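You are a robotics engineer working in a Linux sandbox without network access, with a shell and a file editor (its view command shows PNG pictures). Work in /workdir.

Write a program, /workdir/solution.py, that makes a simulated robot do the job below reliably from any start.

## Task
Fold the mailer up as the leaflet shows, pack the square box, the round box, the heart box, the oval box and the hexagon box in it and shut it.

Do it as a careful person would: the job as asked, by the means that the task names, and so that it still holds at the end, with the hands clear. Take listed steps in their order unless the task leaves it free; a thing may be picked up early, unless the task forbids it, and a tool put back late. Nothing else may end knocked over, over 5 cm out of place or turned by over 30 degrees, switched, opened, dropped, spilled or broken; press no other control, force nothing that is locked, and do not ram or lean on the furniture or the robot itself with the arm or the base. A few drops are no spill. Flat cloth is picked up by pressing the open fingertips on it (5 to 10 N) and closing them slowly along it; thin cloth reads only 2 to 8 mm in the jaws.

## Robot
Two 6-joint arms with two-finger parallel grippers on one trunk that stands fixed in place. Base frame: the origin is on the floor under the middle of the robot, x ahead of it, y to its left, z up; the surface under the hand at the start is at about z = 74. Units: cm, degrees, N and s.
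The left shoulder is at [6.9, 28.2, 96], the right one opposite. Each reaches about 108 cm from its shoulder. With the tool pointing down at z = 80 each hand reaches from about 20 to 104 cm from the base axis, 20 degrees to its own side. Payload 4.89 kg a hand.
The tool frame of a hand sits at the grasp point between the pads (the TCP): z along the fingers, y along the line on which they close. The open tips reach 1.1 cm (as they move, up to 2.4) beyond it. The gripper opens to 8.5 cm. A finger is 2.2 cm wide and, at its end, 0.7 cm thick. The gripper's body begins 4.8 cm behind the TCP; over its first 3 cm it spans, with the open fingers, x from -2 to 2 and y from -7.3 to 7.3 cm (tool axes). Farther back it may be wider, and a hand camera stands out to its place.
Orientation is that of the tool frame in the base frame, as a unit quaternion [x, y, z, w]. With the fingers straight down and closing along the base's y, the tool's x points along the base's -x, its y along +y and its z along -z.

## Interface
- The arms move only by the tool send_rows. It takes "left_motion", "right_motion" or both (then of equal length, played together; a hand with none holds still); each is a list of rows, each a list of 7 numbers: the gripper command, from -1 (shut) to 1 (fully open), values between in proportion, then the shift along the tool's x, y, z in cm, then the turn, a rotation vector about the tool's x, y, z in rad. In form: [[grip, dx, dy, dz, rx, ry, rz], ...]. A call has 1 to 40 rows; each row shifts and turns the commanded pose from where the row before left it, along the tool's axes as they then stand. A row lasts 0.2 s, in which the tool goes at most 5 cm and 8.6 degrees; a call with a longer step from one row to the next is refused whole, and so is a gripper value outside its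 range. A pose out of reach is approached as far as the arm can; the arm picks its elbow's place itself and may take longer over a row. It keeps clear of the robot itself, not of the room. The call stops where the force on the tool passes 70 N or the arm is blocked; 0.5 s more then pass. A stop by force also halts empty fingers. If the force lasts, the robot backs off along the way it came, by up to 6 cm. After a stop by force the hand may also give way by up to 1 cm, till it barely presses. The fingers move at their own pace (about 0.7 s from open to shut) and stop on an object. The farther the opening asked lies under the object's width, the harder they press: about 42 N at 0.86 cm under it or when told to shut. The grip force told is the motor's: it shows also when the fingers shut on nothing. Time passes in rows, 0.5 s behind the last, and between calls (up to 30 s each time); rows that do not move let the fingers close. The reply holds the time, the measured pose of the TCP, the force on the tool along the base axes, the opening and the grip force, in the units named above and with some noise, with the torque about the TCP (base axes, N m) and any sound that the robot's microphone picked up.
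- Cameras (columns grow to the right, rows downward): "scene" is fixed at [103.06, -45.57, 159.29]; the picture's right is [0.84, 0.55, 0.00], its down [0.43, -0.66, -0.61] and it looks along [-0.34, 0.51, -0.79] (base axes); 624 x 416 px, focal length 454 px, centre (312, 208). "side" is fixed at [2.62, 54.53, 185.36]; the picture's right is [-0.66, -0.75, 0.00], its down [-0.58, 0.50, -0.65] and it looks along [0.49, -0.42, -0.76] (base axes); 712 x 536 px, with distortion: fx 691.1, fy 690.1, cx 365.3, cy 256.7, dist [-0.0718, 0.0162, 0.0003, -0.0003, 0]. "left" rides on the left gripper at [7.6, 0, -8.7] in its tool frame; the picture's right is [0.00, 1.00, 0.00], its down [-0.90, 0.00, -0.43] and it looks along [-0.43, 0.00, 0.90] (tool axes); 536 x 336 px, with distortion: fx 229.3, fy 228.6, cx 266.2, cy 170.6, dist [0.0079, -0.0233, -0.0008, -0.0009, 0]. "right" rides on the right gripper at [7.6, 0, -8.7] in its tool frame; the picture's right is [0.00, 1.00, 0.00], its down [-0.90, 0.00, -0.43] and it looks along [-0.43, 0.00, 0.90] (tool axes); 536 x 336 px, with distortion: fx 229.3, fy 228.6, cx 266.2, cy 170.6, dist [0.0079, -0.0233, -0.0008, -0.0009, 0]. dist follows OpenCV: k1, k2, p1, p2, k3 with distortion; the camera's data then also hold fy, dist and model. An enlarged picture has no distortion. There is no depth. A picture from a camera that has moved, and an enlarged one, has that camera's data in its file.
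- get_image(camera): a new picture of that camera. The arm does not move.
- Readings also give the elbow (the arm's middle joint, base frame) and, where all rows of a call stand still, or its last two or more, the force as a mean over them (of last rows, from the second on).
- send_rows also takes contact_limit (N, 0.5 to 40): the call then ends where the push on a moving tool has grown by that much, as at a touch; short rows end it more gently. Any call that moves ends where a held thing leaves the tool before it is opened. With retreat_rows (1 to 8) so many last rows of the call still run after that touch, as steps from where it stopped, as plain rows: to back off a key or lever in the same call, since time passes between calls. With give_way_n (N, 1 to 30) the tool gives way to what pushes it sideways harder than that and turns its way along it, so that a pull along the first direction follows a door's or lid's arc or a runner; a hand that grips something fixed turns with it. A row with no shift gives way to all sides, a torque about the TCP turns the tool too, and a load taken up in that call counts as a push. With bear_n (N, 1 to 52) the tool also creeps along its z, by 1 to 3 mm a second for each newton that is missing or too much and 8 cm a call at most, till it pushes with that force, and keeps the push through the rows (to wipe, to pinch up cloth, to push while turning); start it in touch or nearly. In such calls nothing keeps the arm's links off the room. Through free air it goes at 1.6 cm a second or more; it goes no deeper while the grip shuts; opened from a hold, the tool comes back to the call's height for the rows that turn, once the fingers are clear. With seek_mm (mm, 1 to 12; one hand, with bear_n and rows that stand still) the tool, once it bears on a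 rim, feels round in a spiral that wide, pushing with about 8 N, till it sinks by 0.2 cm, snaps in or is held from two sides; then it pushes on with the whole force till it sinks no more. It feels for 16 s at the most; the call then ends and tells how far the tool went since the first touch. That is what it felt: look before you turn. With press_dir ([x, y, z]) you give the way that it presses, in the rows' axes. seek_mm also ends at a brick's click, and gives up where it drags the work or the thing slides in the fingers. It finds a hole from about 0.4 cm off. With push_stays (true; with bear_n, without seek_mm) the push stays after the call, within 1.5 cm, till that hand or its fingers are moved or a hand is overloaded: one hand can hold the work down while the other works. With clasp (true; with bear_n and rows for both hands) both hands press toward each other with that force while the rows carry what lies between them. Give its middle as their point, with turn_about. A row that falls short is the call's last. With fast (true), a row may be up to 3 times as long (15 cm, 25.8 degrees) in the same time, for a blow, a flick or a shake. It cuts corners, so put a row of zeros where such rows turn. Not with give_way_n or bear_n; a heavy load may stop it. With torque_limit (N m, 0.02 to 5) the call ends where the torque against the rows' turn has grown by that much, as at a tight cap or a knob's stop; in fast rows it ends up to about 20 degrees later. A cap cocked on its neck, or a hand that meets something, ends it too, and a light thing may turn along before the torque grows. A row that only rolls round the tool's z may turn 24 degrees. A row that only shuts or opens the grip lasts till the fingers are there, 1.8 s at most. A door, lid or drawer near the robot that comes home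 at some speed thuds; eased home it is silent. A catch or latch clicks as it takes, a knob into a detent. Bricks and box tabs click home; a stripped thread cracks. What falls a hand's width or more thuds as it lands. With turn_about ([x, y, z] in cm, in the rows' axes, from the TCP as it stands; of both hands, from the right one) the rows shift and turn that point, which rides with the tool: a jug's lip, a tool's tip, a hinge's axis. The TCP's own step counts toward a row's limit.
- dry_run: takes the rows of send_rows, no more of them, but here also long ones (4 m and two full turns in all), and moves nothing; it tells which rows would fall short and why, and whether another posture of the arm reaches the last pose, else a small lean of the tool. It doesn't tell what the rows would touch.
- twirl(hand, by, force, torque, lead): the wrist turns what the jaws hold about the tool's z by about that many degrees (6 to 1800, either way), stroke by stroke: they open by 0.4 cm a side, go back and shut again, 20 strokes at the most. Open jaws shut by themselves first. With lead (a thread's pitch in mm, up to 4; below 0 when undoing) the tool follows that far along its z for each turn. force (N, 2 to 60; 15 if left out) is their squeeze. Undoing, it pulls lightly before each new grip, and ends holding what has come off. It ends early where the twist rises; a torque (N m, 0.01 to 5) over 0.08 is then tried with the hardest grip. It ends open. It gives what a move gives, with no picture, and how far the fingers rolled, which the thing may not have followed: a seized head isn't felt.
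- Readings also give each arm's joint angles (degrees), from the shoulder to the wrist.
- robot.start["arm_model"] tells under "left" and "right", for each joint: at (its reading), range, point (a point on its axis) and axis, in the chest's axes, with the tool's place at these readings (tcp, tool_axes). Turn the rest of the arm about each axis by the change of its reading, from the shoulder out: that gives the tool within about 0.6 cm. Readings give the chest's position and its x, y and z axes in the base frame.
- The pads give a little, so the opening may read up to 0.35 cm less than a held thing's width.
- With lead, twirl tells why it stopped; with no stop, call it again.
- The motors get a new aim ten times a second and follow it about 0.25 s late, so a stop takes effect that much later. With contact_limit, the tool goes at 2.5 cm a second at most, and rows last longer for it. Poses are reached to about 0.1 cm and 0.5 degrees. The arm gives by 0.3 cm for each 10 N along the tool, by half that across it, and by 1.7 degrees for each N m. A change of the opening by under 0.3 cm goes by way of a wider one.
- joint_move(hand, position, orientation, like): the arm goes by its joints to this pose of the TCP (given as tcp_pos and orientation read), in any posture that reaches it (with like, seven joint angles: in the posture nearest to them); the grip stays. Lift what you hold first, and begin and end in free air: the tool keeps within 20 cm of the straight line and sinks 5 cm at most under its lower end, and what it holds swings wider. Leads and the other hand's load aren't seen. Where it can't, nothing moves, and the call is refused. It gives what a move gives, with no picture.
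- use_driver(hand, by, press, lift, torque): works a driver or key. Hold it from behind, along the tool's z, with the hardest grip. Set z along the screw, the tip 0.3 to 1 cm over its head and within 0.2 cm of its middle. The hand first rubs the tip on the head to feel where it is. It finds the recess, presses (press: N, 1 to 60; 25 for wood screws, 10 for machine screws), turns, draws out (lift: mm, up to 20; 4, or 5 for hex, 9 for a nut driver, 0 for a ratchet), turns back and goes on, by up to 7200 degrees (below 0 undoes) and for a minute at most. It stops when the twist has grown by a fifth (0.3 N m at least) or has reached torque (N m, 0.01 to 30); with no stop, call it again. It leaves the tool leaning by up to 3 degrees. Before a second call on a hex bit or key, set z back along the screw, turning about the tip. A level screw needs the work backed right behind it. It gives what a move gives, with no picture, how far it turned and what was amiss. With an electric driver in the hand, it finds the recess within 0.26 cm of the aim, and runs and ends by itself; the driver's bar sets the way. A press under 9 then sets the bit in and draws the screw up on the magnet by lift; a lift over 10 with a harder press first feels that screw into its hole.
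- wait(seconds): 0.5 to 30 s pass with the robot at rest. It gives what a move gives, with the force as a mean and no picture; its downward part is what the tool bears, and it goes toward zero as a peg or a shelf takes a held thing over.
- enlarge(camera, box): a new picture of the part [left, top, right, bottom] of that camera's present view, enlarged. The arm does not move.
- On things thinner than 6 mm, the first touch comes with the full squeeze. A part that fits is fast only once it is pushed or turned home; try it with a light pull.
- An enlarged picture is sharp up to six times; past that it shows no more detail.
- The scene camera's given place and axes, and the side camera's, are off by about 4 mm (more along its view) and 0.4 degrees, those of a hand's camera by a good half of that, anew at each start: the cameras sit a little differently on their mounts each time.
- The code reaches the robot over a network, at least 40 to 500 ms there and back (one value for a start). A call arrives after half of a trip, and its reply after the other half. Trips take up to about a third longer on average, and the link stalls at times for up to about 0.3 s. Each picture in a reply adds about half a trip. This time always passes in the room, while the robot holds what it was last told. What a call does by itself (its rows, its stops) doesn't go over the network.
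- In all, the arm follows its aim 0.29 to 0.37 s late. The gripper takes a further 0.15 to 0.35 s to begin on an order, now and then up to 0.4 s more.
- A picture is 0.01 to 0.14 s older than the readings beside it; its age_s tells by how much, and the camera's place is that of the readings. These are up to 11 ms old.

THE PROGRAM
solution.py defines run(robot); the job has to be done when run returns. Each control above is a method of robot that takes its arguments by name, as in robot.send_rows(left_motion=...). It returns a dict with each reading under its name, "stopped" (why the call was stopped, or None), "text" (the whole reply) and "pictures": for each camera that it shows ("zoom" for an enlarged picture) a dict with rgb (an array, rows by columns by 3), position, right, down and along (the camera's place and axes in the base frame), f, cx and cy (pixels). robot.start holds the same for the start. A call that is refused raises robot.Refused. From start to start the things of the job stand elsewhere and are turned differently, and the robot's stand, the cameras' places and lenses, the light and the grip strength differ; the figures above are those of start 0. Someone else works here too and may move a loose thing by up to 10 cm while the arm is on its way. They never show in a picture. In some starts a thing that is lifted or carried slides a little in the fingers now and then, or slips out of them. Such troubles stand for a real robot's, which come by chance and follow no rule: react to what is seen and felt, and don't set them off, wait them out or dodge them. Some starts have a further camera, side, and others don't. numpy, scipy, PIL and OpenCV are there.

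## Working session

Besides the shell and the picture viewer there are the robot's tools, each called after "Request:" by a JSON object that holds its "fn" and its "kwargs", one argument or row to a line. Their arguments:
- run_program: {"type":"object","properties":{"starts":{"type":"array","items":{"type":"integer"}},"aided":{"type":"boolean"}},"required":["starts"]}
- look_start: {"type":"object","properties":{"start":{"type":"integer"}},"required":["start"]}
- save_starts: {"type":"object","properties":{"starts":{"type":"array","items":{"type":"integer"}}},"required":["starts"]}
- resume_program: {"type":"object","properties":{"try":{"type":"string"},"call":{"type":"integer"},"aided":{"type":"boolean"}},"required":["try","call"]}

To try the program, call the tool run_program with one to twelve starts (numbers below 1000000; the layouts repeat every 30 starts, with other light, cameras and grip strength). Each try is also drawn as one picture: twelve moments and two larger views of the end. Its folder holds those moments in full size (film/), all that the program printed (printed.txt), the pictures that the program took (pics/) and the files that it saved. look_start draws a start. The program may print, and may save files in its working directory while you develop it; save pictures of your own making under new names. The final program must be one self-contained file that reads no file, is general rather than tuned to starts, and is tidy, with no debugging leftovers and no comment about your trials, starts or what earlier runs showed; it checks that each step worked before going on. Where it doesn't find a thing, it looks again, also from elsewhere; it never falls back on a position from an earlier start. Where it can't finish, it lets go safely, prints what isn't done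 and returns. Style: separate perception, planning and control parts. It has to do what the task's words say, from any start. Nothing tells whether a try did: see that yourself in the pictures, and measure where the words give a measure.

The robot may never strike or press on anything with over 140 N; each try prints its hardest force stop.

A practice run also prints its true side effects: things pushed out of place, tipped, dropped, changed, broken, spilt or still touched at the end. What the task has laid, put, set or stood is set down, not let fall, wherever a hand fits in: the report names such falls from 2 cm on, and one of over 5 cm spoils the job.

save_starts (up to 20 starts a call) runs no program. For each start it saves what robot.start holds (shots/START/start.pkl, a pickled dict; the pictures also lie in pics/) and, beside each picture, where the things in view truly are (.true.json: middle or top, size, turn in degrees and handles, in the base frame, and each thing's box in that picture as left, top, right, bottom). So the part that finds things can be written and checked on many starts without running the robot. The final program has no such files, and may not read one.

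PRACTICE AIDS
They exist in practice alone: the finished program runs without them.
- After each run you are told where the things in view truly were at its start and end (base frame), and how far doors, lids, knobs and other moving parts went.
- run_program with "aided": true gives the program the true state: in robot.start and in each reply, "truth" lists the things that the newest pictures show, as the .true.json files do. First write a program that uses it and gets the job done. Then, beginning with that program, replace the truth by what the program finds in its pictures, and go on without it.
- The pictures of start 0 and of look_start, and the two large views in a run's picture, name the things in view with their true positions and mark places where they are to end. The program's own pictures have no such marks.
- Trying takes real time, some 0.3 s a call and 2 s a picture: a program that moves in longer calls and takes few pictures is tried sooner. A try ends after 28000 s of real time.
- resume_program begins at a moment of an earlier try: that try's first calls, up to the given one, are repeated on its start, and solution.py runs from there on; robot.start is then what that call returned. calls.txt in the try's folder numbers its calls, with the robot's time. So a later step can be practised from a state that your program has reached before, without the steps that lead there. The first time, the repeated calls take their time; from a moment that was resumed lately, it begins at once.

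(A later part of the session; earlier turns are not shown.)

```bash
cd /workdir; f(){ sed -n "/^\[$2\]/,/^\[$3\]/p" runs/052_start$1/log.txt | cut -c1-${4:-190}; echo; }; f 5 281 294; f 0 247 265 150; sed -n '/==== 10/,$p' runs/052_start13/log.txt | cut -c1-200
```

```text
[281] 687 l17 p=[-6.08 51.57 26.24] e=[-0.16  0.1   0.24] F=[ 0.31  1.   -0.2 ] o=8.54
[282] 690 r9 p=[  8.52 -22.68  10.34] e=[0.06 0.08 0.04] F=[0.51 0.49 0.2 ] o=8.52
   BOX 283 hexagon box 0.87 [ 77.59 -31.94  -8.6 ] [-0.01  0.06] 59 0
[284] 692 r5 p=[  8.58 -22.73  10.24] e=[ 0.03 -0.03 -0.06] F=[-0.57  1.71  0.8 ] o=6.53
[285] 693 r1 p=[  8.68 -22.63   7.26] e=[ 0.12  0.07 -0.04] F=[ 0.5  -0.21  0.  ] o=6.53
[286] 696 r8 p=[  8.61 -22.74   3.34] e=[ 0.06 -0.04  0.04] F=[-1.08  1.02 -0.5 ] o=6.53
[287] 698 r1 p=[  8.6  -22.75   3.36] e=[ 0.05 -0.05  0.06] F=[ 0.3  0.1 -0.4] o=3.94 heard: crack
[288] 700 r4 p=[  8.49 -22.79   9.07] e=[-0.06 -0.08  0.07] F=[-0.49  0.41 -0.7 ] o=3.94
[289] 704 r17 p=[-5.24  2.82  9.  ] e=[-0.04 -0.08 -0.  ] F=[0.11 1.   0.1 ] o=3.94
   MISMATCH 0.001
[291] 709 r20 p=[-5.2   2.85  3.65] e=[-0.   -0.05  0.45] F=[-0.91 -0.39  0.1 ] o=3.94 stopped in row 20 (right hand): the force on the tool changed by as much as was asked; the commanded po
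[292] 710 r1 p=[-5.21  2.85  3.65] e=[-0.01  0.    0.  ] F=[-0.39  0.41 -0.4 ] o=4.84
[293] 712 r5 p=[-5.16  2.97 10.68] e=[0.04 0.12 0.03] F=[ 0.39 -0.71  0.2 ] o=4.84
[294] 716 r15 p=[ 3.05  1.96 22.  ] e=[ 0.05 -0.04  0.  ] F=[-0.1  0.3  0.1] o=8.51

[247] 606 l17 p=[-7.24 50.38 25.85] e=[ 0.2   0.09 -0.15] F=[ 0.   1.  -0.9] o=8.47
[248] 608 r9 p=[ -4.69 -25.5    9.84] e=[-0.08  0.04 -0.05] F=[-0.4  0.2 -0.7] o=8.51
   BOX 249 heart box 0.95 [ 65.4  -33.46 310.98] [ 0.8  -0.06] 44 0
[250] 612 r15 p=[ -4.67 -24.85   9.87] e=[-0.01 -0.05 -0.02] F=[-0.2  0.4 -0.5] o=6.62
[251] 613 r1 p=[ -4.7  -24.81   6.9 ] e=[-0.04 -0.01  0.01] F=[-0.2 -0.1  0.2] o=6.62
[252] 616 r8 p=[ -4.78 -24.88   2.86] e=[-0.12 -0.08 -0.03] F=[-0.5  0.1  0.1] o=6.62
[253] 618 r1 p=[ -4.78 -24.89   2.9 ] e=[-0.12 -0.09  0.01] F=[-0.3  0.1  0.3] o=4.28
[254] 619 r4 p=[ -4.8  -24.87   8.5 ] e=[-0.14 -0.07 -0.09] F=[ 0.   0.2 -0.6] o=4.28
[255] 624 r21 p=[0.59 2.63 8.45] e=[-0.01 -0.07 -0.14] F=[-0.2  0.5 -0.3] o=4.28
   MISMATCH 0.083
[257] 626 r6 p=[ 0.54  2.63 16.94] e=[-0.06 -0.07 -0.06] F=[-0.3  0.   0.8] o=4.28
[258] 628 r5 p=[-0.08 -0.09 16.94] e=[-0.08 -0.09 -0.06] F=[ 0.4 -0.4 -0.3] o=4.28
   FIT [259] q=0.77 [69.5  -8.25  0.63] d=[-0.13  0.01  0.41] {} | fw=89 iw=96 lbe=81 lfe=90 ls=89 rbe=79 rfe=90 rs=89 wt=83 dM=[0.   0.05] 0.4
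[260] 630 r1 p=[ 0.05 -0.1  16.94] e=[-0.08 -0.09 -0.06] F=[-0.9  -0.19  0.  ] o=4.28
[261] 632 r7 p=[0.48 2.55 8.48] e=[-0.12 -0.15 -0.11] F=[-0.4 -0.3  0.2] o=4.28
[262] 637 r20 p=[0.58 2.67 3.17] e=[-0.02 -0.03  0.38] F=[-0.52 -1.39  0.8 ] o=4.23 stopped in row 20 (right hand): the force on the tool changed by a
[263] 638 r1 p=[0.58 2.67 3.17] e=[0. 0. 0.] F=[ 0.09 -0.6   0.  ] o=5.11
[264] 640 r5 p=[ 0.56  2.8  10.26] e=[-0.02  0.13  0.09] F=[ 0.   0.1 -0.3] o=5.11
[265] 644 r15 p=[ 3.07  1.93 21.94] e=[ 0.07 -0.07 -0.06] F=[0.21 0.9  0.5 ] o=8.5

==== 10 raise the back wall (call 324)
[325] 760 r14 p=[ 0.12 24.53 21.39] e=[0.12 0.03 0.  ] F=[-0.6  0.3  0.9] o=8.51
[326] 764 l18 p=[4.68 4.15 8.69] e=[-0.21 -0.03  0.07] F=[-0.5  0.4 -0.1] o=0.0
[327] 767 l10 p=[4.8  4.23 3.91] e=[-0.09  0.05 -0.01] F=[-0.4  0.5  0.4] o=0.0
[328] 768 l5 p=[4.81 4.22 2.85] e=[-0.08  0.04  0.73] F=[-4.39 -1.04 15.8 ] o=0.0
[329] 770 l3 p=[4.8  4.21 2.82] e=[-0.    0.05  1.43] F=[-5.58 -2.25 31.4 ] o=0.0
[330] 771 l3 p=[4.8  4.2  2.82] e=[0.11 0.09 1.69] F=[-5.7  -0.45 36.2 ] o=0.0
[331] 772 l3 p=[4.79 4.2  2.81] e=[0.21 0.1  1.8 ] F=[-5.41  0.76 38.7 ] o=0.0
[332] 774 l3 p=[4.79 4.2  2.82] e=[0.32 0.08 1.85] F=[-1.8  -0.11 35.5 ] o=0.0
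   FIT [333] q=0.71 [73.32  8.96  0.46] d=[ 0.02 -0.17 -0.02] {} | bw=0 fw=89 iw=86 lbe=78 lfe=90 llw=101 ls=90 rbe=78 wt=93 dM=[-0.02  0.14] 0.5
   BOX 333 round box 0.57 [ 67.39  12.43 -35.54] [-0.31  1.03] 0 0
   BOX 333 heart box 0.88 [ 74.35   5.98 267.73] [ 0.55 -0.22] 46 0
   BOX 333 oval box 0.70 [ 73.1   11.98 170.56] [-0.2   0.28] 171 0
   BOX 333 hexagon box 0.85 [67.77  6.87 22.41] [-0.13  0.57] 51 0
[334] 782 r25 p=[-8.28 18.94 10.97] e=[ 0.1  -0.   -0.04] F=[-0.2 -0.   0.2] o=2.54
[335] 783 r1 p=[-8.27 17.55  7.62] e=[0.11 0.01 0.11] F=[-0.2 -0.6 -0.1] o=2.54
[336] 785 r9 p=[-8.27 15.83  3.39] e=[ 0.11 -0.01 -0.02] F=[ 0.49  1.2  -0.7 ] o=2.54
[337] 787 r1 p=[-8.35 15.85  3.47] e=[0.03 0.01 0.06] F=[-3.31  0.67  1.2 ] o=0.35
[338] 796 r40 p=[-8.35  6.33  9.96] e=[0.03 0.1  0.12] F=[-1.65  6.49  2.3 ] o=0.35
[339] 804 r36 p=[-8.38  6.26  9.94] e=[-0.    0.03  0.1 ] F=[-1.84  5.59  3.  ] o=0.35
[340] 806 r8 p=[-8.22  9.34  9.02] e=[ 0.16 -0.11  0.11] F=[-2.09 -1.62  0.5 ] o=0.35
[341] 807 r1 p=[-8.32  9.45  8.93] e=[ 0.06 -0.    0.02] F=[ 0.31 -0.7  -0.2 ] o=2.48
[342] 809 r3 p=[-8.31  9.45  8.94] e=[ 0.07 -0.    0.03] F=[0.8  0.61 0.  ] o=2.48
[343] 811 l10 p=[ -0.11 -11.84  21.5 ] e=[-0.11  0.16  0.11] F=[-0.5 -0.4 -0.4] o=8.5
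[344] 814 r5 p=[-14.13   9.68  22.82] e=[ 0.18  0.22 -0.12] F=[-0.5 -0.  -0.1] o=2.48
[345] 818 r14 p=[-13.97  18.03  28.44] e=[0.03 0.03 0.05] F=[ 0.2 -0.2 -0.4] o=0.0
10 raise the back wall: call 345 t=818 fw=89 iw=92 lf=79 lfe=90 ls=89 rfe=90 rlw=94 rs=89 wt=87 dM=[-0.22  0.24] 0.5
==== 11 shut the lid (call 345)
   FIT [346] q=0.64 [73.15  9.33  0.63] d=[-0.17  0.37  0.17] {} | fw=89 iw=92 lf=79 lfe=90 ls=89 rfe=90 rlw=94 rs=89 wt=87 dM=[-0.05 -0.13] 0.4
   FIT [346] q=0.63 [73.15  9.33  0.62] d=[-0.01  0.01 -0.01] {'back wall': 44} | fw=89 iw=92 lf=79 lfe=90 ls=89 rfe=90 rlw=94 rs=89 wt=87 dM=[-0.05 -0.13] 0.4
[347] 822 l6 p=[ 0.06 -7.93  7.76] e=[ 0.06 -0.06  0.05] F=[-0.21  0.9   0.5 ] o=0.0
[348] 823 l2 p=[ 0.05 -7.95  7.79] e=[ 0.05 -0.08  0.08] F=[ 0.6  -0.19 -0.2 ] o=0.0
[349] 824 l2 p=[-0.03 -7.81  7.65] e=[-0.03  0.07 -0.06] F=[-0.   0.4  0.2] o=0.0
[350] 826 l5 p=[-0.08 -7.91  6.6 ] e=[-0.08 -0.03  0.39] F=[-0.28 -1.7  10.2 ] o=0.0
[351] 829 r14 p=[ 0.11 29.17 23.19] e=[ 0.11 -0.1  -0.14] F=[0.19 0.6  0.5 ] o=0.0
[352] 831 r6 p=[ 0.02 24.7   8.73] e=[ 0.02 -0.3   0.15] F=[-0.01  0.7   0.4 ] o=0.0
[353] 839 r37 p=[-0.08  1.62 11.08] e=[-0.08 -0.01  0.05] F=[0.8  0.41 2.7 ] o=0.0
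[354] 841 r5 p=[0.03 0.81 9.74] e=[0.03 0.   0.14] F=[0.17 3.2  3.1 ] o=0.0
[355] 843 r4 p=[-0.06  0.4   8.82] e=[-0.06 -0.08 -0.01] F=[-0.61  0.89  1.1 ] o=0.0
[356] 844 r3 p=[-0.07  0.38  8.77] e=[-0.07  0.1   0.57] F=[0.76 4.01 9.7 ] o=0.0
[357] 845 r3 p=[-0.07  0.35  8.74] e=[-0.07  0.23  1.18] F=[-6.61 10.23 22.5 ] o=0.0
[358] 848 l8 p=[ -0.18 -15.41  12.09] e=[-0.18  0.16 -0.02] F=[0.3 0.3 0. ] o=0.0
[359] 851 r9 p=[0.03 0.21 8.63] e=[0.03 0.28 3.23] F=[-15.44  13.13  61.2 ] o=0.0
[361] 885 r12 p=[0.11 0.26 8.66] e=[ 0.11 -0.03  0.46] F=[ 3.79  1.04 10.2 ] o=0.0
[362] 888 r11 p=[ 0.24 14.12 23.27] e=[ 0.24 -0.15 -0.06] F=[ 0.8   0.01 -0.5 ] o=0.0
11 shut the lid: call 362 t=888 fw=89 iw=84 l=47 lf=80 lfe=90 llw=101 rfe=90 rlw=94 wt=95 dM=[0.15 0.37] 1.4
[363] 892 l17 p=[-10.96 -32.84  25.7 ] e=[-0.17 -0.05 -0.3 ] F=[-0.1  0.1 -0.1] o=8.54
[363] 892 r17 p=[-11.78  51.17  26.45] e=[-0.08 -0.04  0.45] F=[-0.19 -0.7  -0.1 ] o=8.48
cpu 38 t 892.2
```

```bash
cd /workdir; sed -n '/==== 11/,$p' runs/052_start0/log.txt | cut -c1-170; sed -n '/==== 11/,/^\[346/p' runs/052_start3/log.txt | cut -c1-170;  sed -n '/==== 11/,$p' runs/052_start5/log.txt | cut -c1-170
```

```text
==== 11 shut the lid (call 316)
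   FIT [317] q=0.60 [69.6  -8.6  -0.67] d=[ 0.13 -0.4  -1.53] {} | fw=89 iw=96 lf=78 lfe=90 llw=94 ls=89 rfe=90 rs=88 wt=83 dM=[-0.2  0.2] 0.7
   FIT [317] q=0.69 [69.54 -8.56 -0.  ] d=[-0.06  0.04  0.67] {'back wall': 52} | fw=89 iw=96 lf=78 lfe=90 llw=94 ls=89 rfe=90 rs=88 wt=83 dM=[-0.14  0.16] 0.0
[318] 774 r6 p=[ 0.05 -7.72  7.62] e=[ 0.05  0.15 -0.09] F=[-0.5 -0.  -0.3] o=0.0
[319] 775 r2 p=[ 0.06 -7.75  7.63] e=[ 0.06  0.12 -0.08] F=[-0.2  0.1 -0.3] o=0.0
[320] 776 r2 p=[-0.02 -7.82  7.73] e=[-0.02  0.05  0.02] F=[-0.7 -0.6  0.4] o=0.0
[321] 778 r5 p=[-0.02 -7.84  6.64] e=[-0.02  0.03  0.43] F=[-2.3  0.1  8.6] o=0.0
[322] 781 l14 p=[-0.12 29.14 23.42] e=[-0.12 -0.14  0.09] F=[ 0.1  0.  -0.9] o=0.0
[323] 783 l6 p=[-0.19 25.    8.7 ] e=[-0.19 -0.01  0.12] F=[-0.3  0.3 -0.1] o=0.0
[324] 792 l37 p=[-0.2   1.57 11.1 ] e=[-0.2  -0.06  0.07] F=[1.2 0.  1.3] o=0.0
[325] 793 l5 p=[-0.2   0.8   9.79] e=[-0.2  -0.01  0.19] F=[0.2 2.7 3.1] o=0.0
[326] 795 l4 p=[-0.26  0.51  9.01] e=[-0.26  0.02  0.18] F=[0.7 2.3 2.9] o=0.0
[327] 796 l3 p=[-0.26  0.42  8.83] e=[-0.26  0.13  0.63] F=[-1.7  3.5 11.2] o=0.0
[328] 798 l3 p=[-0.25  0.4   8.81] e=[-0.25  0.27  1.25] F=[-6.5  9.7 22.6] o=0.0
[329] 800 r8 p=[ -0.03 -15.61  12.1 ] e=[-0.03 -0.04 -0.01] F=[ 0.5 -0.4 -0.7] o=0.0
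[330] 802 l9 p=[-0.16  0.27  8.67] e=[-0.16  0.34  3.27] F=[-14.1  13.5  62.2] o=0.0
[332] 807 l12 p=[-0.27  0.46  9.28] e=[-0.27  0.17  1.08] F=[-0.6 -0.3 -0.7] o=0.0 stops so far: 1, the hardest at 70 N
[333] 810 l11 p=[-0.01 14.5  24.48] e=[-0.01  0.22  1.15] F=[ 0.7  0.6 -0.2] o=0.0 stops so far: 1, the hardest at 70 N
11 shut the lid: call 333 t=810 fw=89 iw=86 l=92 lf=87 lfe=90 llw=94 rfe=90 rlw=97 wt=92 dM=[ 0.26 -0.04] 0.0
[334] 814 l17 p=[-7.31 50.88 27.11] e=[0.23 0.32 1.11] F=[ 0.3 -0.8  0.1] o=8.5 stops so far: 1, the hardest at 70 N
[334] 814 r17 p=[ -7.51 -33.36  26.03] e=[0.03 0.08 0.03] F=[ 0.2 -0.2 -0.6] o=8.53 stops so far: 1, the hardest at 70 N
cpu 33 t 814.2
==== 11 shut the lid (call 329)
   FIT [330] q=0.49 [74.24 -8.53 -1.75] d=[-0.19 -0.15 -1.69] {} | fw=89 iw=85 lf=81 lfe=90 llw=95 ls=90 rfe=90 rs=90 wt=94 dM=[-0.14  0.13] 0.8
   FIT [330] q=0.53 [74.3  -8.54 -2.34] d=[ 0.06 -0.01 -0.59] {'back wall': 36} | fw=89 iw=85 lf=81 lfe=90 llw=95 ls=90 rfe=90 rs=90 wt=94 dM=[-0.2   0.14] 1.3
[331] 876 r6 p=[ 0.06 -7.73  7.68] e=[ 0.06  0.14 -0.03] F=[0.09 0.3  0.9 ] o=0.0
[332] 877 r2 p=[ 0.05 -7.73  7.7 ] e=[ 0.05  0.14 -0.01] F=[-0.01  0.2  -1.8 ] o=0.0
[333] 878 r2 p=[ 0.01 -7.9   7.69] e=[ 0.01 -0.03 -0.02] F=[-0.29 -0.31 -0.1 ] o=0.0
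[334] 880 r5 p=[ 0.02 -7.9   6.59] e=[ 0.02 -0.03  0.38] F=[-3.59 -0.25  8.9 ] o=0.0
[335] 884 l16 p=[ 0.3  29.16 23.3 ] e=[ 0.3  -0.11 -0.03] F=[ 0.13 -0.8   0.3 ] o=0.0
[336] 887 l6 p=[-0.21 25.06  8.41] e=[-0.21  0.05 -0.17] F=[ 0.2   0.01 -0.6 ] o=0.0
[337] 895 l37 p=[-0.21  1.79 10.79] e=[-0.21  0.16 -0.24] F=[ 0.22 -0.49  1.7 ] o=0.0
[338] 897 l5 p=[-0.14  0.97  9.33] e=[-0.14  0.16 -0.27] F=[1.75 1.37 3.1 ] o=0.0
[339] 899 l4 p=[-0.11  0.68  8.68] e=[-0.11  0.19 -0.15] F=[-0.89  4.57  3.8 ] o=0.0
[340] 900 l3 p=[-0.12  0.67  8.65] e=[-0.12  0.38  0.45] F=[-1.94  8.33 15.4 ] o=0.0
[341] 902 l3 p=[-0.12  0.65  8.63] e=[-0.12  0.52  1.07] F=[-4.75 10.91 27.6 ] o=0.0
[342] 905 r8 p=[ -0.09 -15.58  11.93] e=[-0.09 -0.01 -0.18] F=[-0.38 -0.42  0.1 ] o=0.0
[343] 908 l9 p=[-0.07  0.57  8.55] e=[-0.07  0.65  3.15] F=[-11.9   14.43  65.9 ] o=0.0
[345] 913 l12 p=[-0.14  0.71  9.26] e=[-0.14  0.42  1.06] F=[ 0.21 -0.19  0.5 ] o=0.0 stops so far: 1, the hardest at 70 N
[346] 916 l11 p=[ 0.19 14.48 24.59] e=[0.19 0.21 1.26] F=[ 0.61 -0.28  0.  ] o=0.0 stops so far: 1, the hardest at 70 N
==== 11 shut the lid (call 315)
   FIT [316] q=0.60 [68.63 -9.63  0.83] d=[ 0.15 -0.55  0.5 ] {} | fw=89 iw=96 lf=76 lfe=90 llw=92 ls=88 rfe=90 rs=88 wt=83 dM=[-0.03  0.03] 0.2
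   FIT [316] q=0.63 [68.63 -9.63  0.91] d=[-0.   -0.01  0.08] {'back wall': 44} | fw=89 iw=96 lf=76 lfe=90 llw=92 ls=88 rfe=90 rs=88 wt=83 dM=[-0.03  0.03] 0.1
[317] 782 r6 p=[-0.17 -7.79  7.87] e=[-0.17  0.09  0.16] F=[-0.29  0.4  -0.4 ] o=0.01
[318] 783 r2 p=[-0.18 -7.76  7.86] e=[-0.18  0.12  0.15] F=[0.4  0.09 0.7 ] o=0.01
[319] 784 r2 p=[ 0.1  -7.89  7.56] e=[ 0.1  -0.02 -0.15] F=[ 0.29 -0.9   0.2 ] o=0.01
[320] 786 r5 p=[ 0.19 -7.92  6.62] e=[ 0.19 -0.05  0.41] F=[-4.1   0.07 13.3 ] o=0.01
[321] 790 l14 p=[ 0.24 29.36 23.31] e=[ 0.24  0.09 -0.02] F=[ 0.39 -0.51  1.  ] o=0.02
[322] 792 l6 p=[-0.02 25.12  8.48] e=[-0.02  0.11 -0.1 ] F=[0.4  0.19 1.1 ] o=0.02
[323] 800 l37 p=[-0.03  1.6  11.1 ] e=[-0.03 -0.03  0.07] F=[0.12 1.3  0.8 ] o=0.02
[324] 802 l5 p=[-0.03  0.86  9.95] e=[-0.03  0.06  0.35] F=[-1.13  4.62  5.2 ] o=0.02
[325] 803 l4 p=[-0.07  0.45  8.97] e=[-0.07 -0.03  0.14] F=[0.54 2.49 3.4 ] o=0.02
[326] 805 l3 p=[-0.06  0.38  8.77] e=[-0.06  0.1   0.57] F=[-1.78  7.23 11.4 ] o=0.02
[327] 806 l3 p=[-0.06  0.35  8.75] e=[-0.06  0.23  1.19] F=[-4.98 13.58 24.4 ] o=0.02
[328] 810 r8 p=[  0.21 -15.77  11.93] e=[ 0.21 -0.2  -0.18] F=[ 0.3 -0.3 -0.5] o=0.01
[329] 812 l9 p=[0.02 0.15 8.61] e=[0.02 0.23 3.21] F=[-12.17  14.5   64.2 ] o=0.02
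[331] 817 l12 p=[-0.11  0.39  9.31] e=[-0.11  0.11  1.11] F=[ 0.91  0.49 -0.9 ] o=0.02 stops so far: 1, the hardest at 70 N
[332] 820 l11 p=[ 0.05 14.3  24.3 ] e=[0.05 0.03 0.97] F=[-0.39  0.91 -0.1 ] o=0.02 stops so far: 1, the hardest at 70 N
11 shut the lid: call 332 t=820 fw=89 iw=86 l=94 lf=86 lfe=90 llw=92 rfe=90 rlw=99 wt=94 dM=[ 0.37 -0.47] 0.1
[333] 824 l17 p=[-5.42 51.96 27.05] e=[0.38 0.22 1.05] F=[-0.2  0.1 -0.8] o=8.53 stops so far: 1, the hardest at 70 N
[333] 824 r17 p=[ -6.88 -32.38  25.75] e=[ 0.26 -0.12 -0.25] F=[0.4  0.09 0.3 ] o=8.52 stops so far: 1, the hardest at 70 N
cpu 34 t 824.0
```

```bash
cd /workdir; ls; wc -l src/*.py; cat src/a_model.py
```

```text
bench.py
build.py
clr.py
dev
mk.py
mont.py
ov.py
pics
runs
shots
solution.py
src
start0
sub.py
tb.py
tmp1.py
tmp2.py
tmp3.py
tv.py
  170 src/a_model.py
  325 src/b_perception.py
  228 src/c_planning.py
  203 src/d_control.py
  628 src/e_job.py
 1554 total
"""Fold a die-cut mailer, pack five small boxes in it and shut it.

The parts are: the model of the things, perception (hand cameras), planning
(where to work and how to grasp), control (the two arms) and the job's steps.
Units are cm, degrees and N.  The mailer's own frame has its origin under the
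middle of its floor, x across, y toward the lid and z up from the table.
"""
import re
from collections import namedtuple
from contextlib import suppress
from functools import partial
from itertools import product

import cv2
import numpy as np
from scipy.ndimage import distance_transform_edt, map_coordinates
from scipy.optimize import least_squares
from scipy.spatial.transform import Rotation


# =============================================================================
# Model
# =============================================================================

TABLE = 74.0        # height of the work surface
CARD = 0.3          # thickness of the card
X, Y, Z = np.eye(3)


class Failure(Exception):
    """A step could not be brought to its end."""


def vec(*values):
    return np.array(values, float)


def unit(v):
    return np.asarray(v, float) / np.linalg.norm(v)


def sind(angle):
    return np.sin(np.radians(angle))


def cosd(angle):
    return np.cos(np.radians(angle))


def turn(axis, angle):
    return Rotation.from_rotvec(unit(axis) * np.radians(angle)).as_matrix()


def solid(outline, z=0.):
    return np.c_[outline, np.full(len(outline), z)]


def wrap(angle):
    return (angle + 180) % 360 - 180


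class Frame:
    """A frame on the table; mirrored if need be, so that its x points away from the robot."""

    def __init__(self, x, y, yaw, mirrored=False):
        self.pose = vec(x, y, yaw)
        self.mirrored = mirrored
        self.origin = vec(x, y, TABLE)
        self.axes = turn(Z, yaw) @ np.diag([1., -1. if mirrored else 1., 1.])

    def at(self, pose):
        return Frame(*pose, self.mirrored)

    def world(self, points):
        return np.asarray(points, float) @ self.axes.T + self.origin

    def local(self, points):
        return (np.asarray(points, float) - self.origin) @ self.axes


Panel = namedtuple('Panel', 'parent hinge outward outline')

FLOOR_X, FLOOR_Y = 9.15, 7.15       # half size of the floor, to its creases
WALL = 4.12                         # height of the walls
EAR_Y = 6.87                        # creases of the ears
ROLL_Y = -11.58                     # middle of the double crease on the front wall
LID_X, LID_Y, FLAP_Y = 8.7, FLOOR_Y + WALL, 24.58
TUCK = 3.3                          # depth of the lid's wings and flap


def _panels():
    def both(half):
        return np.array(half + [(-x, y) for x, y in reversed(half)])

    panels = {
        'floor': Panel(None, None, None, both([(FLOOR_X, -FLOOR_Y), (FLOOR_X, FLOOR_Y)])),
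        'front wall': Panel('floor', -FLOOR_Y * Y, -Y, both([(9.3, -11.25), (9.3, -FLOOR_Y)])),
        'wall top': Panel('front wall', -11.25 * Y, -Y, both([(9.0, -11.92), (9.0, -11.25)])),
        'inner wall': Panel('wall top', -11.92 * Y, -Y, both([
            (3.15, -15.9), (3.6, -16.24), (6.35, -16.24), (6.9, -15.9), (8.55, -15.9), (8.85, -11.92)])),
        'back wall': Panel('floor', FLOOR_Y * Y, Y, both([(9.25, FLOOR_Y), (9.25, LID_Y)])),
        'lid': Panel('back wall', LID_Y * Y, Y, both([(LID_X, LID_Y), (LID_X, FLAP_Y)])),
        'flap': Panel('lid', FLAP_Y * Y, Y, both([(8.1, FLAP_Y), (7.05, 27.8)])),
    }
    for place, s in (('near', -1), ('far', 1)):
        side, mirror = place + ' side', vec(s, 1)
        panels[side] = Panel('floor', s * FLOOR_X * X, s * X, mirror * [
            (FLOOR_X, -EAR_Y), (13.27, -EAR_Y), (13.27, EAR_Y), (FLOOR_X, EAR_Y)])
        panels[place + ' front ear'] = Panel(side, -EAR_Y * Y, -Y, mirror * [
            (9.55, -12.2), (12.05, -12.2), (13.08, -10.3), (13.08, -EAR_Y), (9.55, -EAR_Y)])
        panels[place + ' back ear'] = Panel(side, EAR_Y * Y, Y, mirror * [
            (9.55, EAR_Y), (13.08, EAR_Y), (13.08, 9.65), (12.05, 11.6), (9.55, 11.6)])
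        panels[place + ' wing'] = Panel('lid', s * LID_X * X, s * X, mirror * [
            (LID_X, 11.8), (9.57, 12.1), (10.4, 12.75), (11.3, 13.9), (12, 15.3), (12, 22.45), (LID_X, 23.7)])
    return panels


PANELS = _panels()
BLANK_MIDDLE = vec(0, 6, 0)

# The three creases of the front wall, at the stages of its folding.
FRONT_FLAT, FRONT_CREASED, FRONT_RAISED, FRONT_SPRUNG, FRONT_LOCKED = (
    dict(zip(('front wall', 'wall top', 'inner wall'), angles))
    for angles in ((0, 0, 0), (0, 10, 24), (46, 12, 30), (52, 35, 68), (89, 89, 90)))


def panel_poses(frame, angles):
    """For each panel, the rotation and shift that take it from the flat blank into the room."""
    poses = {}
    for name, panel in PANELS.items():
        if panel.parent is None:
            poses[name] = frame.axes, frame.world([0, 0, CARD / 2])
        else:
            axes, origin = poses[panel.parent]
            fold = turn(np.cross(panel.outward, Z), angles.get(name, 0))
            poses[name] = axes @ fold, origin + axes @ (panel.hinge - fold @ panel.hinge)
    return poses


def panel_polygons(frame, angles=None):
    """The outlines of the panels in the room; without angles, those of the flat blank."""
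    return [solid(PANELS[name].outline) @ axes.T + origin
            for name, (axes, origin) in panel_poses(frame, angles or {}).items()]


# A grip is the direction in which the jaws close, the width there and the point to hold.
Grip = namedtuple('Grip', 'angle width point')
Shape = namedtuple('Shape', 'outline height period grips hue hue_range saturation')


def _arc(middle, radii, first, last, count):
    angles = np.linspace(first, last, count)
    return np.c_[cosd(angles), sind(angles)] * radii + middle


def _grips(angles, width):
    return [Grip(angle, width, vec(0, 0)) for angle in angles]


BOXES = {
    'square box': Shape(_arc(0, 2.97, 45, 315, 4), 3.0, 90, _grips((0, 90), 4.2), 140, 35, 0.2),
    'round box': Shape(_arc(0, 2.2, 0, 345, 24), 3.0, 1, _grips(range(0, 180, 15), 4.4), 48, 10, 0.48),
    'heart box': Shape(
        np.r_[[(-2.2, -2.2)], _arc((0.73, -0.73), 1.47, -90, 90, 9), _arc((-0.73, 0.73), 1.47, 0, 180, 9)],
        2.6, 360, [Grip(0, 4.4, vec(0, -0.5)), Grip(90, 4.4, vec(-0.5, 0))], -4, 17, 0.35),
    'oval box': Shape(_arc(0, (2.7, 1.8), 0, 345, 24), 2.8, 180, _grips((90,), 3.6), 280, 38, 0.2),
    'hexagon box': Shape(_arc(0, 2.5, 0, 300, 6), 3.0, 60, _grips((30, 90, 150), 4.33), 23, 9, 0.53),
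}
BOX_RADIUS = 2.8    # a circle this wide holds any of them
```

```bash
cd /workdir; cat src/b_perception.py
```

```text
# =============================================================================
# Perception
# =============================================================================

FINGERS_IN_VIEW = np.array([    # what the open gripper hides of its camera's picture
    (0, 294), (28, 270), (86, 264), (136, 214), (158, 199), (186, 197), (197, 208), (197, 246), (174, 300),
    (218, 311), (314, 311), (358, 300), (335, 246), (337, 200), (372, 197), (392, 211), (448, 266),
    (506, 272), (536, 305), (536, 336), (0, 336)], np.int32)
MOUNT_SPREAD = vec(0.25, 0.25, 0.35, 0.25, 0.25, 0.25)     # how far off a hand camera may sit


class Camera:
    """What is learnt about one camera: its colour cast and the error of its mount."""

    def __init__(self, name):
        self.name = name
        self.gain = None
        self.mount = np.zeros(6)

    def balance(self, rgb):
        if self.gain is None:
            low, high = rgb.min(-1), rgb.max(-1)
            pale = (low > 0.7 * high) & (high < 252)
            white = rgb[pale & (low >= np.percentile(low[pale], 90))].mean(0)
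            self.gain = (white.mean() / white).astype(np.float32)
        return rgb * self.gain


class View:
    """One picture, freed of distortion and colour cast."""

    def __init__(self, camera, picture, jaws_open=True):
        self.camera = camera
        self.given_place = vec(*picture['position'])
        self.given_axes = np.array([picture['right'], picture['down'], picture['along']], float)
        self.focal = vec(picture['f'], picture.get('fy', picture['f']))
        self.centre = vec(picture['cx'], picture['cy'])
        rgb = np.asarray(picture['rgb'], np.float32)
        valid = np.ones(rgb.shape[:2], np.float32)
        cv2.fillPoly(valid, [FINGERS_IN_VIEW if jaws_open else cv2.convexHull(FINGERS_IN_VIEW)], 0)
        if picture.get('dist') is not None:
            lens = np.diag([*self.focal, 1.])
            lens[:2, 2] = self.centre
            rgb, valid = (cv2.undistort(image, lens, vec(*picture['dist'])) for image in (rgb, valid))
        self.valid = valid > 0.99
        rgb = camera.balance(cv2.GaussianBlur(rgb, (0, 0), 0.7))
        self.whiteness = rgb.min(-1) - 1.5 * np.ptp(rgb, axis=-1)
        self.hue, self.saturation, self.value = cv2.split(cv2.cvtColor(rgb, cv2.COLOR_RGB2HSV))
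        self.card = self.valid & (self.saturation < 0.13) & (self.value > 45)
        self.mat = self.coloured(212, 22, 0.13)

    def coloured(self, hue, hue_range, saturation):
        return (self.valid & (np.abs(wrap(self.hue - hue)) < hue_range)
                & (self.saturation > saturation) & (self.value > 15))

    def pose(self):
        mount = self.camera.mount
        tilt = Rotation.from_rotvec(mount[3:], degrees=True).as_matrix()
        return self.given_place + mount[:3] @ self.given_axes, tilt @ self.given_axes

    def project(self, points):
        place, axes = self.pose()
        seen = (points - place) @ axes.T
        return seen[..., :2] / np.maximum(seen[..., 2:], 0.5) * self.focal + self.centre

    def on_level(self, pixels, z):
        """Where the rays of these pixels meet the level z."""
        place, axes = self.pose()
        rays = (pixels - self.centre) / self.focal @ axes[:2] + axes[2]
        return place + rays * (z - place[2]) / np.minimum(rays[..., 2:], -1e-3)

    def paint(self, polygons):
        """Mask of the pixels that these polygons in the room cover."""
        mask = np.zeros(self.valid.shape, np.uint8)
        for polygon in polygons:
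            cv2.fillPoly(mask, [np.round(self.project(polygon) * 16).astype(np.int32)], 1, shift=4)
        return mask > 0


def sample(image, pixels, order=0):
    return map_coordinates(image.astype(np.float32), [pixels[..., 1], pixels[..., 0]], order=order)


class TableMap:
    """The table seen from straight above, put together from several views."""

    CELL = 0.5
    CORNER = vec(40, -80)
    SIZE = (180, 320)
    RIM = 2.0       # bare wood around the mat

    def __init__(self, views):
        cells = np.stack(np.indices(self.SIZE), -1)
        self.xy = cells * self.CELL + self.CORNER
        points = np.dstack([self.xy, np.full(self.SIZE, TABLE)])
        self.seen, self.card, self.mat = (
            sum(sample(getattr(view, layer), view.project(points)) for view in views)
            for layer in ('valid', 'card', 'mat'))
        mat = cv2.morphologyEx((self.mat > 0.6 * self.seen).astype(np.uint8), cv2.MORPH_OPEN, np.ones((5, 5)))
        count, labels, stats, _ = cv2.connectedComponentsWithStats(mat)
        wide = [i for i in range(1, count) if stats[i, cv2.CC_STAT_AREA] * self.CELL ** 2 > 300]
        if not wide:
            raise Failure('the table is not in view')
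        mat = np.isin(labels, wide)
        hull = cv2.convexHull(cv2.findNonZero(mat.astype(np.uint8)))
        self.top = cv2.fillConvexPoly(np.zeros(self.SIZE, np.uint8), hull, 1) > 0
        self.edge = self._near_edge(mat)
        self.leaflet_distance = None

    def _near_edge(self, mat):
        """The x of the table's edge that faces the robot."""
        columns = np.flatnonzero(mat.any(0))
        first = mat.argmax(0)[columns]
        first = first[np.abs(first - np.percentile(first, 25, method='lower')) <= 2]
        return self.CORNER[0] + (first.mean() - 0.5) * self.CELL - self.RIM

    def paint(self, polygons):
        mask = np.zeros(self.SIZE, np.uint8)
        for polygon in polygons:
            cells = (polygon[:, :2] - self.CORNER) / self.CELL
            cv2.fillPoly(mask, [np.round(cells[:, ::-1] * 16).astype(np.int32)], 1, shift=4)
        return mask > 0

    def distance(self, mask):
        """Map of the distance to the nearest cell of a mask."""
        return distance_transform_edt(~mask) * self.CELL if mask.any() else np.full(self.SIZE, 99.)

    def read(self, layer, points):
        cells = (np.asarray(points)[..., :2] - self.CORNER) / self.CELL
        values = map_coordinates(layer.astype(float), cells.reshape(-1, 2).T, order=1, mode='nearest')
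        return values.reshape(cells.shape[:-1])

    def mark_leaflet(self, frame):
        """Whatever else is white on the table is the leaflet on its stand."""
        away = self.distance(self.paint(panel_polygons(frame))) > 1.5
        white = self.top & away & (self.card > 0) & (self.mat == 0)
        white = cv2.morphologyEx(white.astype(np.uint8), cv2.MORPH_OPEN, np.ones((3, 3)))
        self.leaflet_distance = self.distance(cv2.morphologyEx(white, cv2.MORPH_CLOSE, np.ones((15, 15))) > 0)

    def find_mailer(self, angles):
        """Rough frame of the mailer: the place and turn at which its outline fits best."""
        share = (2 * self.card - self.seen) / np.maximum(self.seen, 1)
        half, spot = 56, self.CORNER + 56 * self.CELL
        share = np.pad(share.astype(np.float32), half)
        best = (0.6, None)
        for yaw in range(-90, 270, 3):
            offset = turn(Z, yaw)[:2] @ BLANK_MIDDLE
            inside = self.paint(panel_polygons(Frame(*(spot - offset), yaw), angles))[:2 * half, :2 * half]
            depth = distance_transform_edt(inside)
            band = inside & (depth < 6)
            ring = ~inside & (distance_transform_edt(~inside) < 4)
            pattern = (band / band.sum() - ring / ring.sum()) / 2
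            scores = cv2.matchTemplate(share, pattern.astype(np.float32), cv2.TM_CCORR)
            cell = np.unravel_index(scores.argmax(), scores.shape)
            if scores[cell] > best[0]:
                mirrored = yaw > 90
                place = self.CORNER + vec(*cell) * self.CELL - offset
                best = scores[cell], Frame(*place, yaw - 180 * mirrored, mirrored)
        return best[1]


def _edge_points(outline, spacing=0.4):
    """Points along a panel's edges, with the edges' directions and outward normals."""
    points, tangents = [], []
    for a, b in zip(outline, np.roll(outline, -1, 0)):
        count = int(np.linalg.norm(b - a) / spacing)
        for i in range(1, count):
            points.append(a + (b - a) * i / count)
            tangents.append(unit(b - a))
    points, tangents = solid(points), solid(tangents)
    sense = np.sign(cv2.contourArea(outline.astype(np.float32), oriented=True))
    return points, tangents, sense * np.cross(tangents, Z)


EDGES = {name: _edge_points(panel.outline) for name, panel in PANELS.items()}


def _face(view, pose):
    """Offset from a panel's middle plane to the face that the camera sees."""
    axes, origin = pose
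    return np.sign((view.pose()[0] - origin) @ axes[:, 2]) * CARD / 2 * Z


def silhouette(view, frame, angles):
    polygons = []
    for name, pose in panel_poses(frame, angles).items():
        polygons.append((solid(PANELS[name].outline) + _face(view, pose)) @ pose[0].T + pose[1])
    return cv2.morphologyEx(view.paint(polygons).astype(np.uint8), cv2.MORPH_CLOSE, np.ones((5, 5))) > 0


def _match_edges(view, frame, angles, reach):
    """Pair points of the mailer's silhouette with the card's edges in the picture."""
    cover = silhouette(view, frame, angles)
    steps = np.arange(-reach - 1, reach + 1.25, 0.5)
    matches, expected = [], np.zeros(2)
    for name, pose in panel_poses(frame, angles).items():
        flat, tangents, outward = EDGES[name]
        flat = flat + _face(view, pose)
        pixels, ahead, beyond = (view.project(p @ pose[0].T + pose[1])
                                 for p in (flat, flat + 0.1 * tangents, flat + 0.1 * outward))
        normals = (ahead - pixels)[:, ::-1] * (1, -1)
        normals /= np.linalg.norm(normals, axis=1, keepdims=True) + 1e-9
        normals *= np.sign(((beyond - pixels) * normals).sum(1, keepdims=True))
        lines = pixels[:, None] + steps[:, None] * normals[:, None]
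        usable = sample(view.valid, lines).all(1)
        for margin in (2.5, 5):
            usable &= sample(cover, pixels + margin * normals) == 0
        profile = sample(view.whiteness, lines, 1)
        drop = profile[:, :-2] - profile[:, 2:]
        inside, outside = (sample(view.saturation, lines[:, 1:-1] + way * normals[:, None], 1) for way in (-2, 3))
        strength = (inside < 0.22) * np.clip(8 * (outside - inside), 0, 1) * drop / (np.abs(profile[:, :-2]) + 40)
        peak = steps[1:-1][(strength * (1 - 0.3 * np.abs(steps[1:-1]) / reach)).argmax(1)]
        weights = np.maximum(drop, 0) ** 2 * (np.abs(steps[1:-1] - peak[:, None]) <= 2)
        offsets = weights @ steps[1:-1] / (weights.sum(1) + 1e-9)
        found = usable & (strength.max(1) > 0.07)
        expected += (normals[usable] ** 2).sum(0)
        if found.any():
            matches.append((view, name, flat[found], normals[found],
                            (pixels + offsets[:, None] * normals)[found]))
    return matches, expected


def fit_mailer(views, frame, angles, free=(), calibrate=False):
    """Fit the mailer's place, the free hinges and, if asked, the cameras' mounts to the views.

    Returns the frame, the angles and the share of the silhouette that lies on edges of card
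    (of its upright or its level edges, whichever is less).
    """
    cameras = list({view.camera.name: view.camera for view in views}.values()) if calibrate else []
    first = np.r_[frame.pose, [angles[name] for name in free], *[camera.mount for camera in cameras]]
    prior = np.r_[first[:3 + len(free)], np.zeros(6 * len(cameras))]
    spread = np.r_[3, 3, 10, [3] * len(free), np.tile(MOUNT_SPREAD / 4, len(cameras))]

    def unpack(values):
        for camera, mount in zip(cameras, values[3 + len(free):].reshape(-1, 6)):
            camera.mount = mount.copy()
        return frame.at(values[:3]), {**angles, **dict(zip(free, values[3:]))}

    def gaps(values, matches):
        poses = panel_poses(*unpack(values))
        return np.concatenate([[]] + [
            ((view.project(flat @ poses[name][0].T + poses[name][1]) - pixels) * normals).sum(1)
            for view, name, flat, normals, pixels in matches])

    values = first
    for reach in (12, 8, 4, 3):
        found = [_match_edges(view, *unpack(values), reach) for view in views]
        matches = [match for some, _ in found for match in some]
        scale = reach / 4

        def errors(trial):
            gap = gaps(trial, matches) / scale
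            return np.r_[scale * np.sign(gap) * np.sqrt(np.log1p(gap ** 2)), (trial - prior) / spread]

        values = least_squares(errors, values, max_nfev=12).x
    normals = np.concatenate([np.zeros((0, 2))] + [match[3] for match in matches])
    hits = (normals[np.abs(gaps(values, matches)) < 2] ** 2).sum(0)
    return *unpack(values), np.min(hits / np.maximum(sum(count for _, count in found), 20))


def rough_angles(views, frame, angles, name):
    """The angles, with one hinge set so that the silhouette covers the card best."""
    def score(state):
        total = -0.3 * abs(state[name] - angles.get(name, 0))
        for view in views:
            cover = silhouette(view, frame, {**angles, **state})
            total += 2 * (cover & view.card).sum() - (cover & view.valid).sum()
        return total

    if name == 'front wall':
        states = FRONT_FLAT, FRONT_CREASED, FRONT_RAISED, FRONT_SPRUNG, FRONT_LOCKED
    elif name.endswith('ear'):      # it shows only while it sticks out; folded in, it is white on white
        states = [{name: angle} for angle in (*range(-40, 0, 5), 80)]
    else:
        states = [{name: angle} for angle in range(0, 115, 5)]
    return {**angles, **max(states, key=score)}


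def mismatch(view, frame, angles):
    """The share of the band along the mailer's outline that shows the wrong thing."""
    cover = silhouette(view, frame, angles)
    inside, outside = distance_transform_edt(cover), distance_transform_edt(~cover)
    inner, outer = (view.valid & (12 < depth) & (depth < 30) for depth in (inside, outside))
    return ((inner & view.mat).sum() + (outer & view.card).sum()) / max((inner | outer).sum(), 1)


def _fit_box(view, shape, contour, floor):
    """Place and turn at which an upright box fills the contour's hull best, and how well it does."""
    directions = _arc(0, 1, 0, 352, 45).T
    extent = (contour @ directions).max(0)
    middle = view.on_level(contour.mean(0), TABLE + floor + shape.height / 2)

    def corners(pose):
        ring = Frame(*pose).world(solid(shape.outline, floor))
        return view.project(np.r_[ring, ring + shape.height * Z])

    def gaps(values):
        return np.r_[(corners(values[:3]) @ directions).max(0) - extent - values[3], values[3]]

    def refined(yaw):
        return least_squares(gaps, [*middle[:2], yaw, 0], loss='soft_l1', x_scale=(1, 1, 20, 5), max_nfev=8)

    pose = min(map(refined, range(0, shape.period, 30)), key=lambda fit: fit.cost).x[:3]
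    model, seen = (cv2.convexHull(points.astype(np.float32)) for points in (corners(pose), contour))
    shared = cv2.intersectConvexConvex(model, seen)[0]
    return shared / (cv2.contourArea(model) + cv2.contourArea(seen) - shared), pose


def find_box(view, name, table, floor=0.):
    """How well the box shows in this view (0 to 1) and its x, y and turn."""
    shape = BOXES[name]
    mask = view.coloured(shape.hue, shape.hue_range, shape.saturation)
    ground = view.on_level(np.c_[columns, rows], TABLE)
    mask[rows, columns] = table.read(table.distance(table.top), ground) < table.RIM - 0.5 + 2 * (shape.hue < 90)
    mask = cv2.morphologyEx(mask.astype(np.uint8), cv2.MORPH_OPEN, np.ones((3, 3)))
    mask = cv2.morphologyEx(mask, cv2.MORPH_CLOSE, np.ones((5, 5)))
    best = 0, None
    for contour in cv2.findContours(mask, cv2.RETR_EXTERNAL, cv2.CHAIN_APPROX_SIMPLE)[0]:
        area = cv2.contourArea(view.on_level(contour[:, 0], TABLE + 1.5)[:, :2].astype(np.float32))
        if 7 < area < 70:
            best = max(best, _fit_box(view, shape, contour[:, 0], floor), key=lambda result: result[0])
    return best
```

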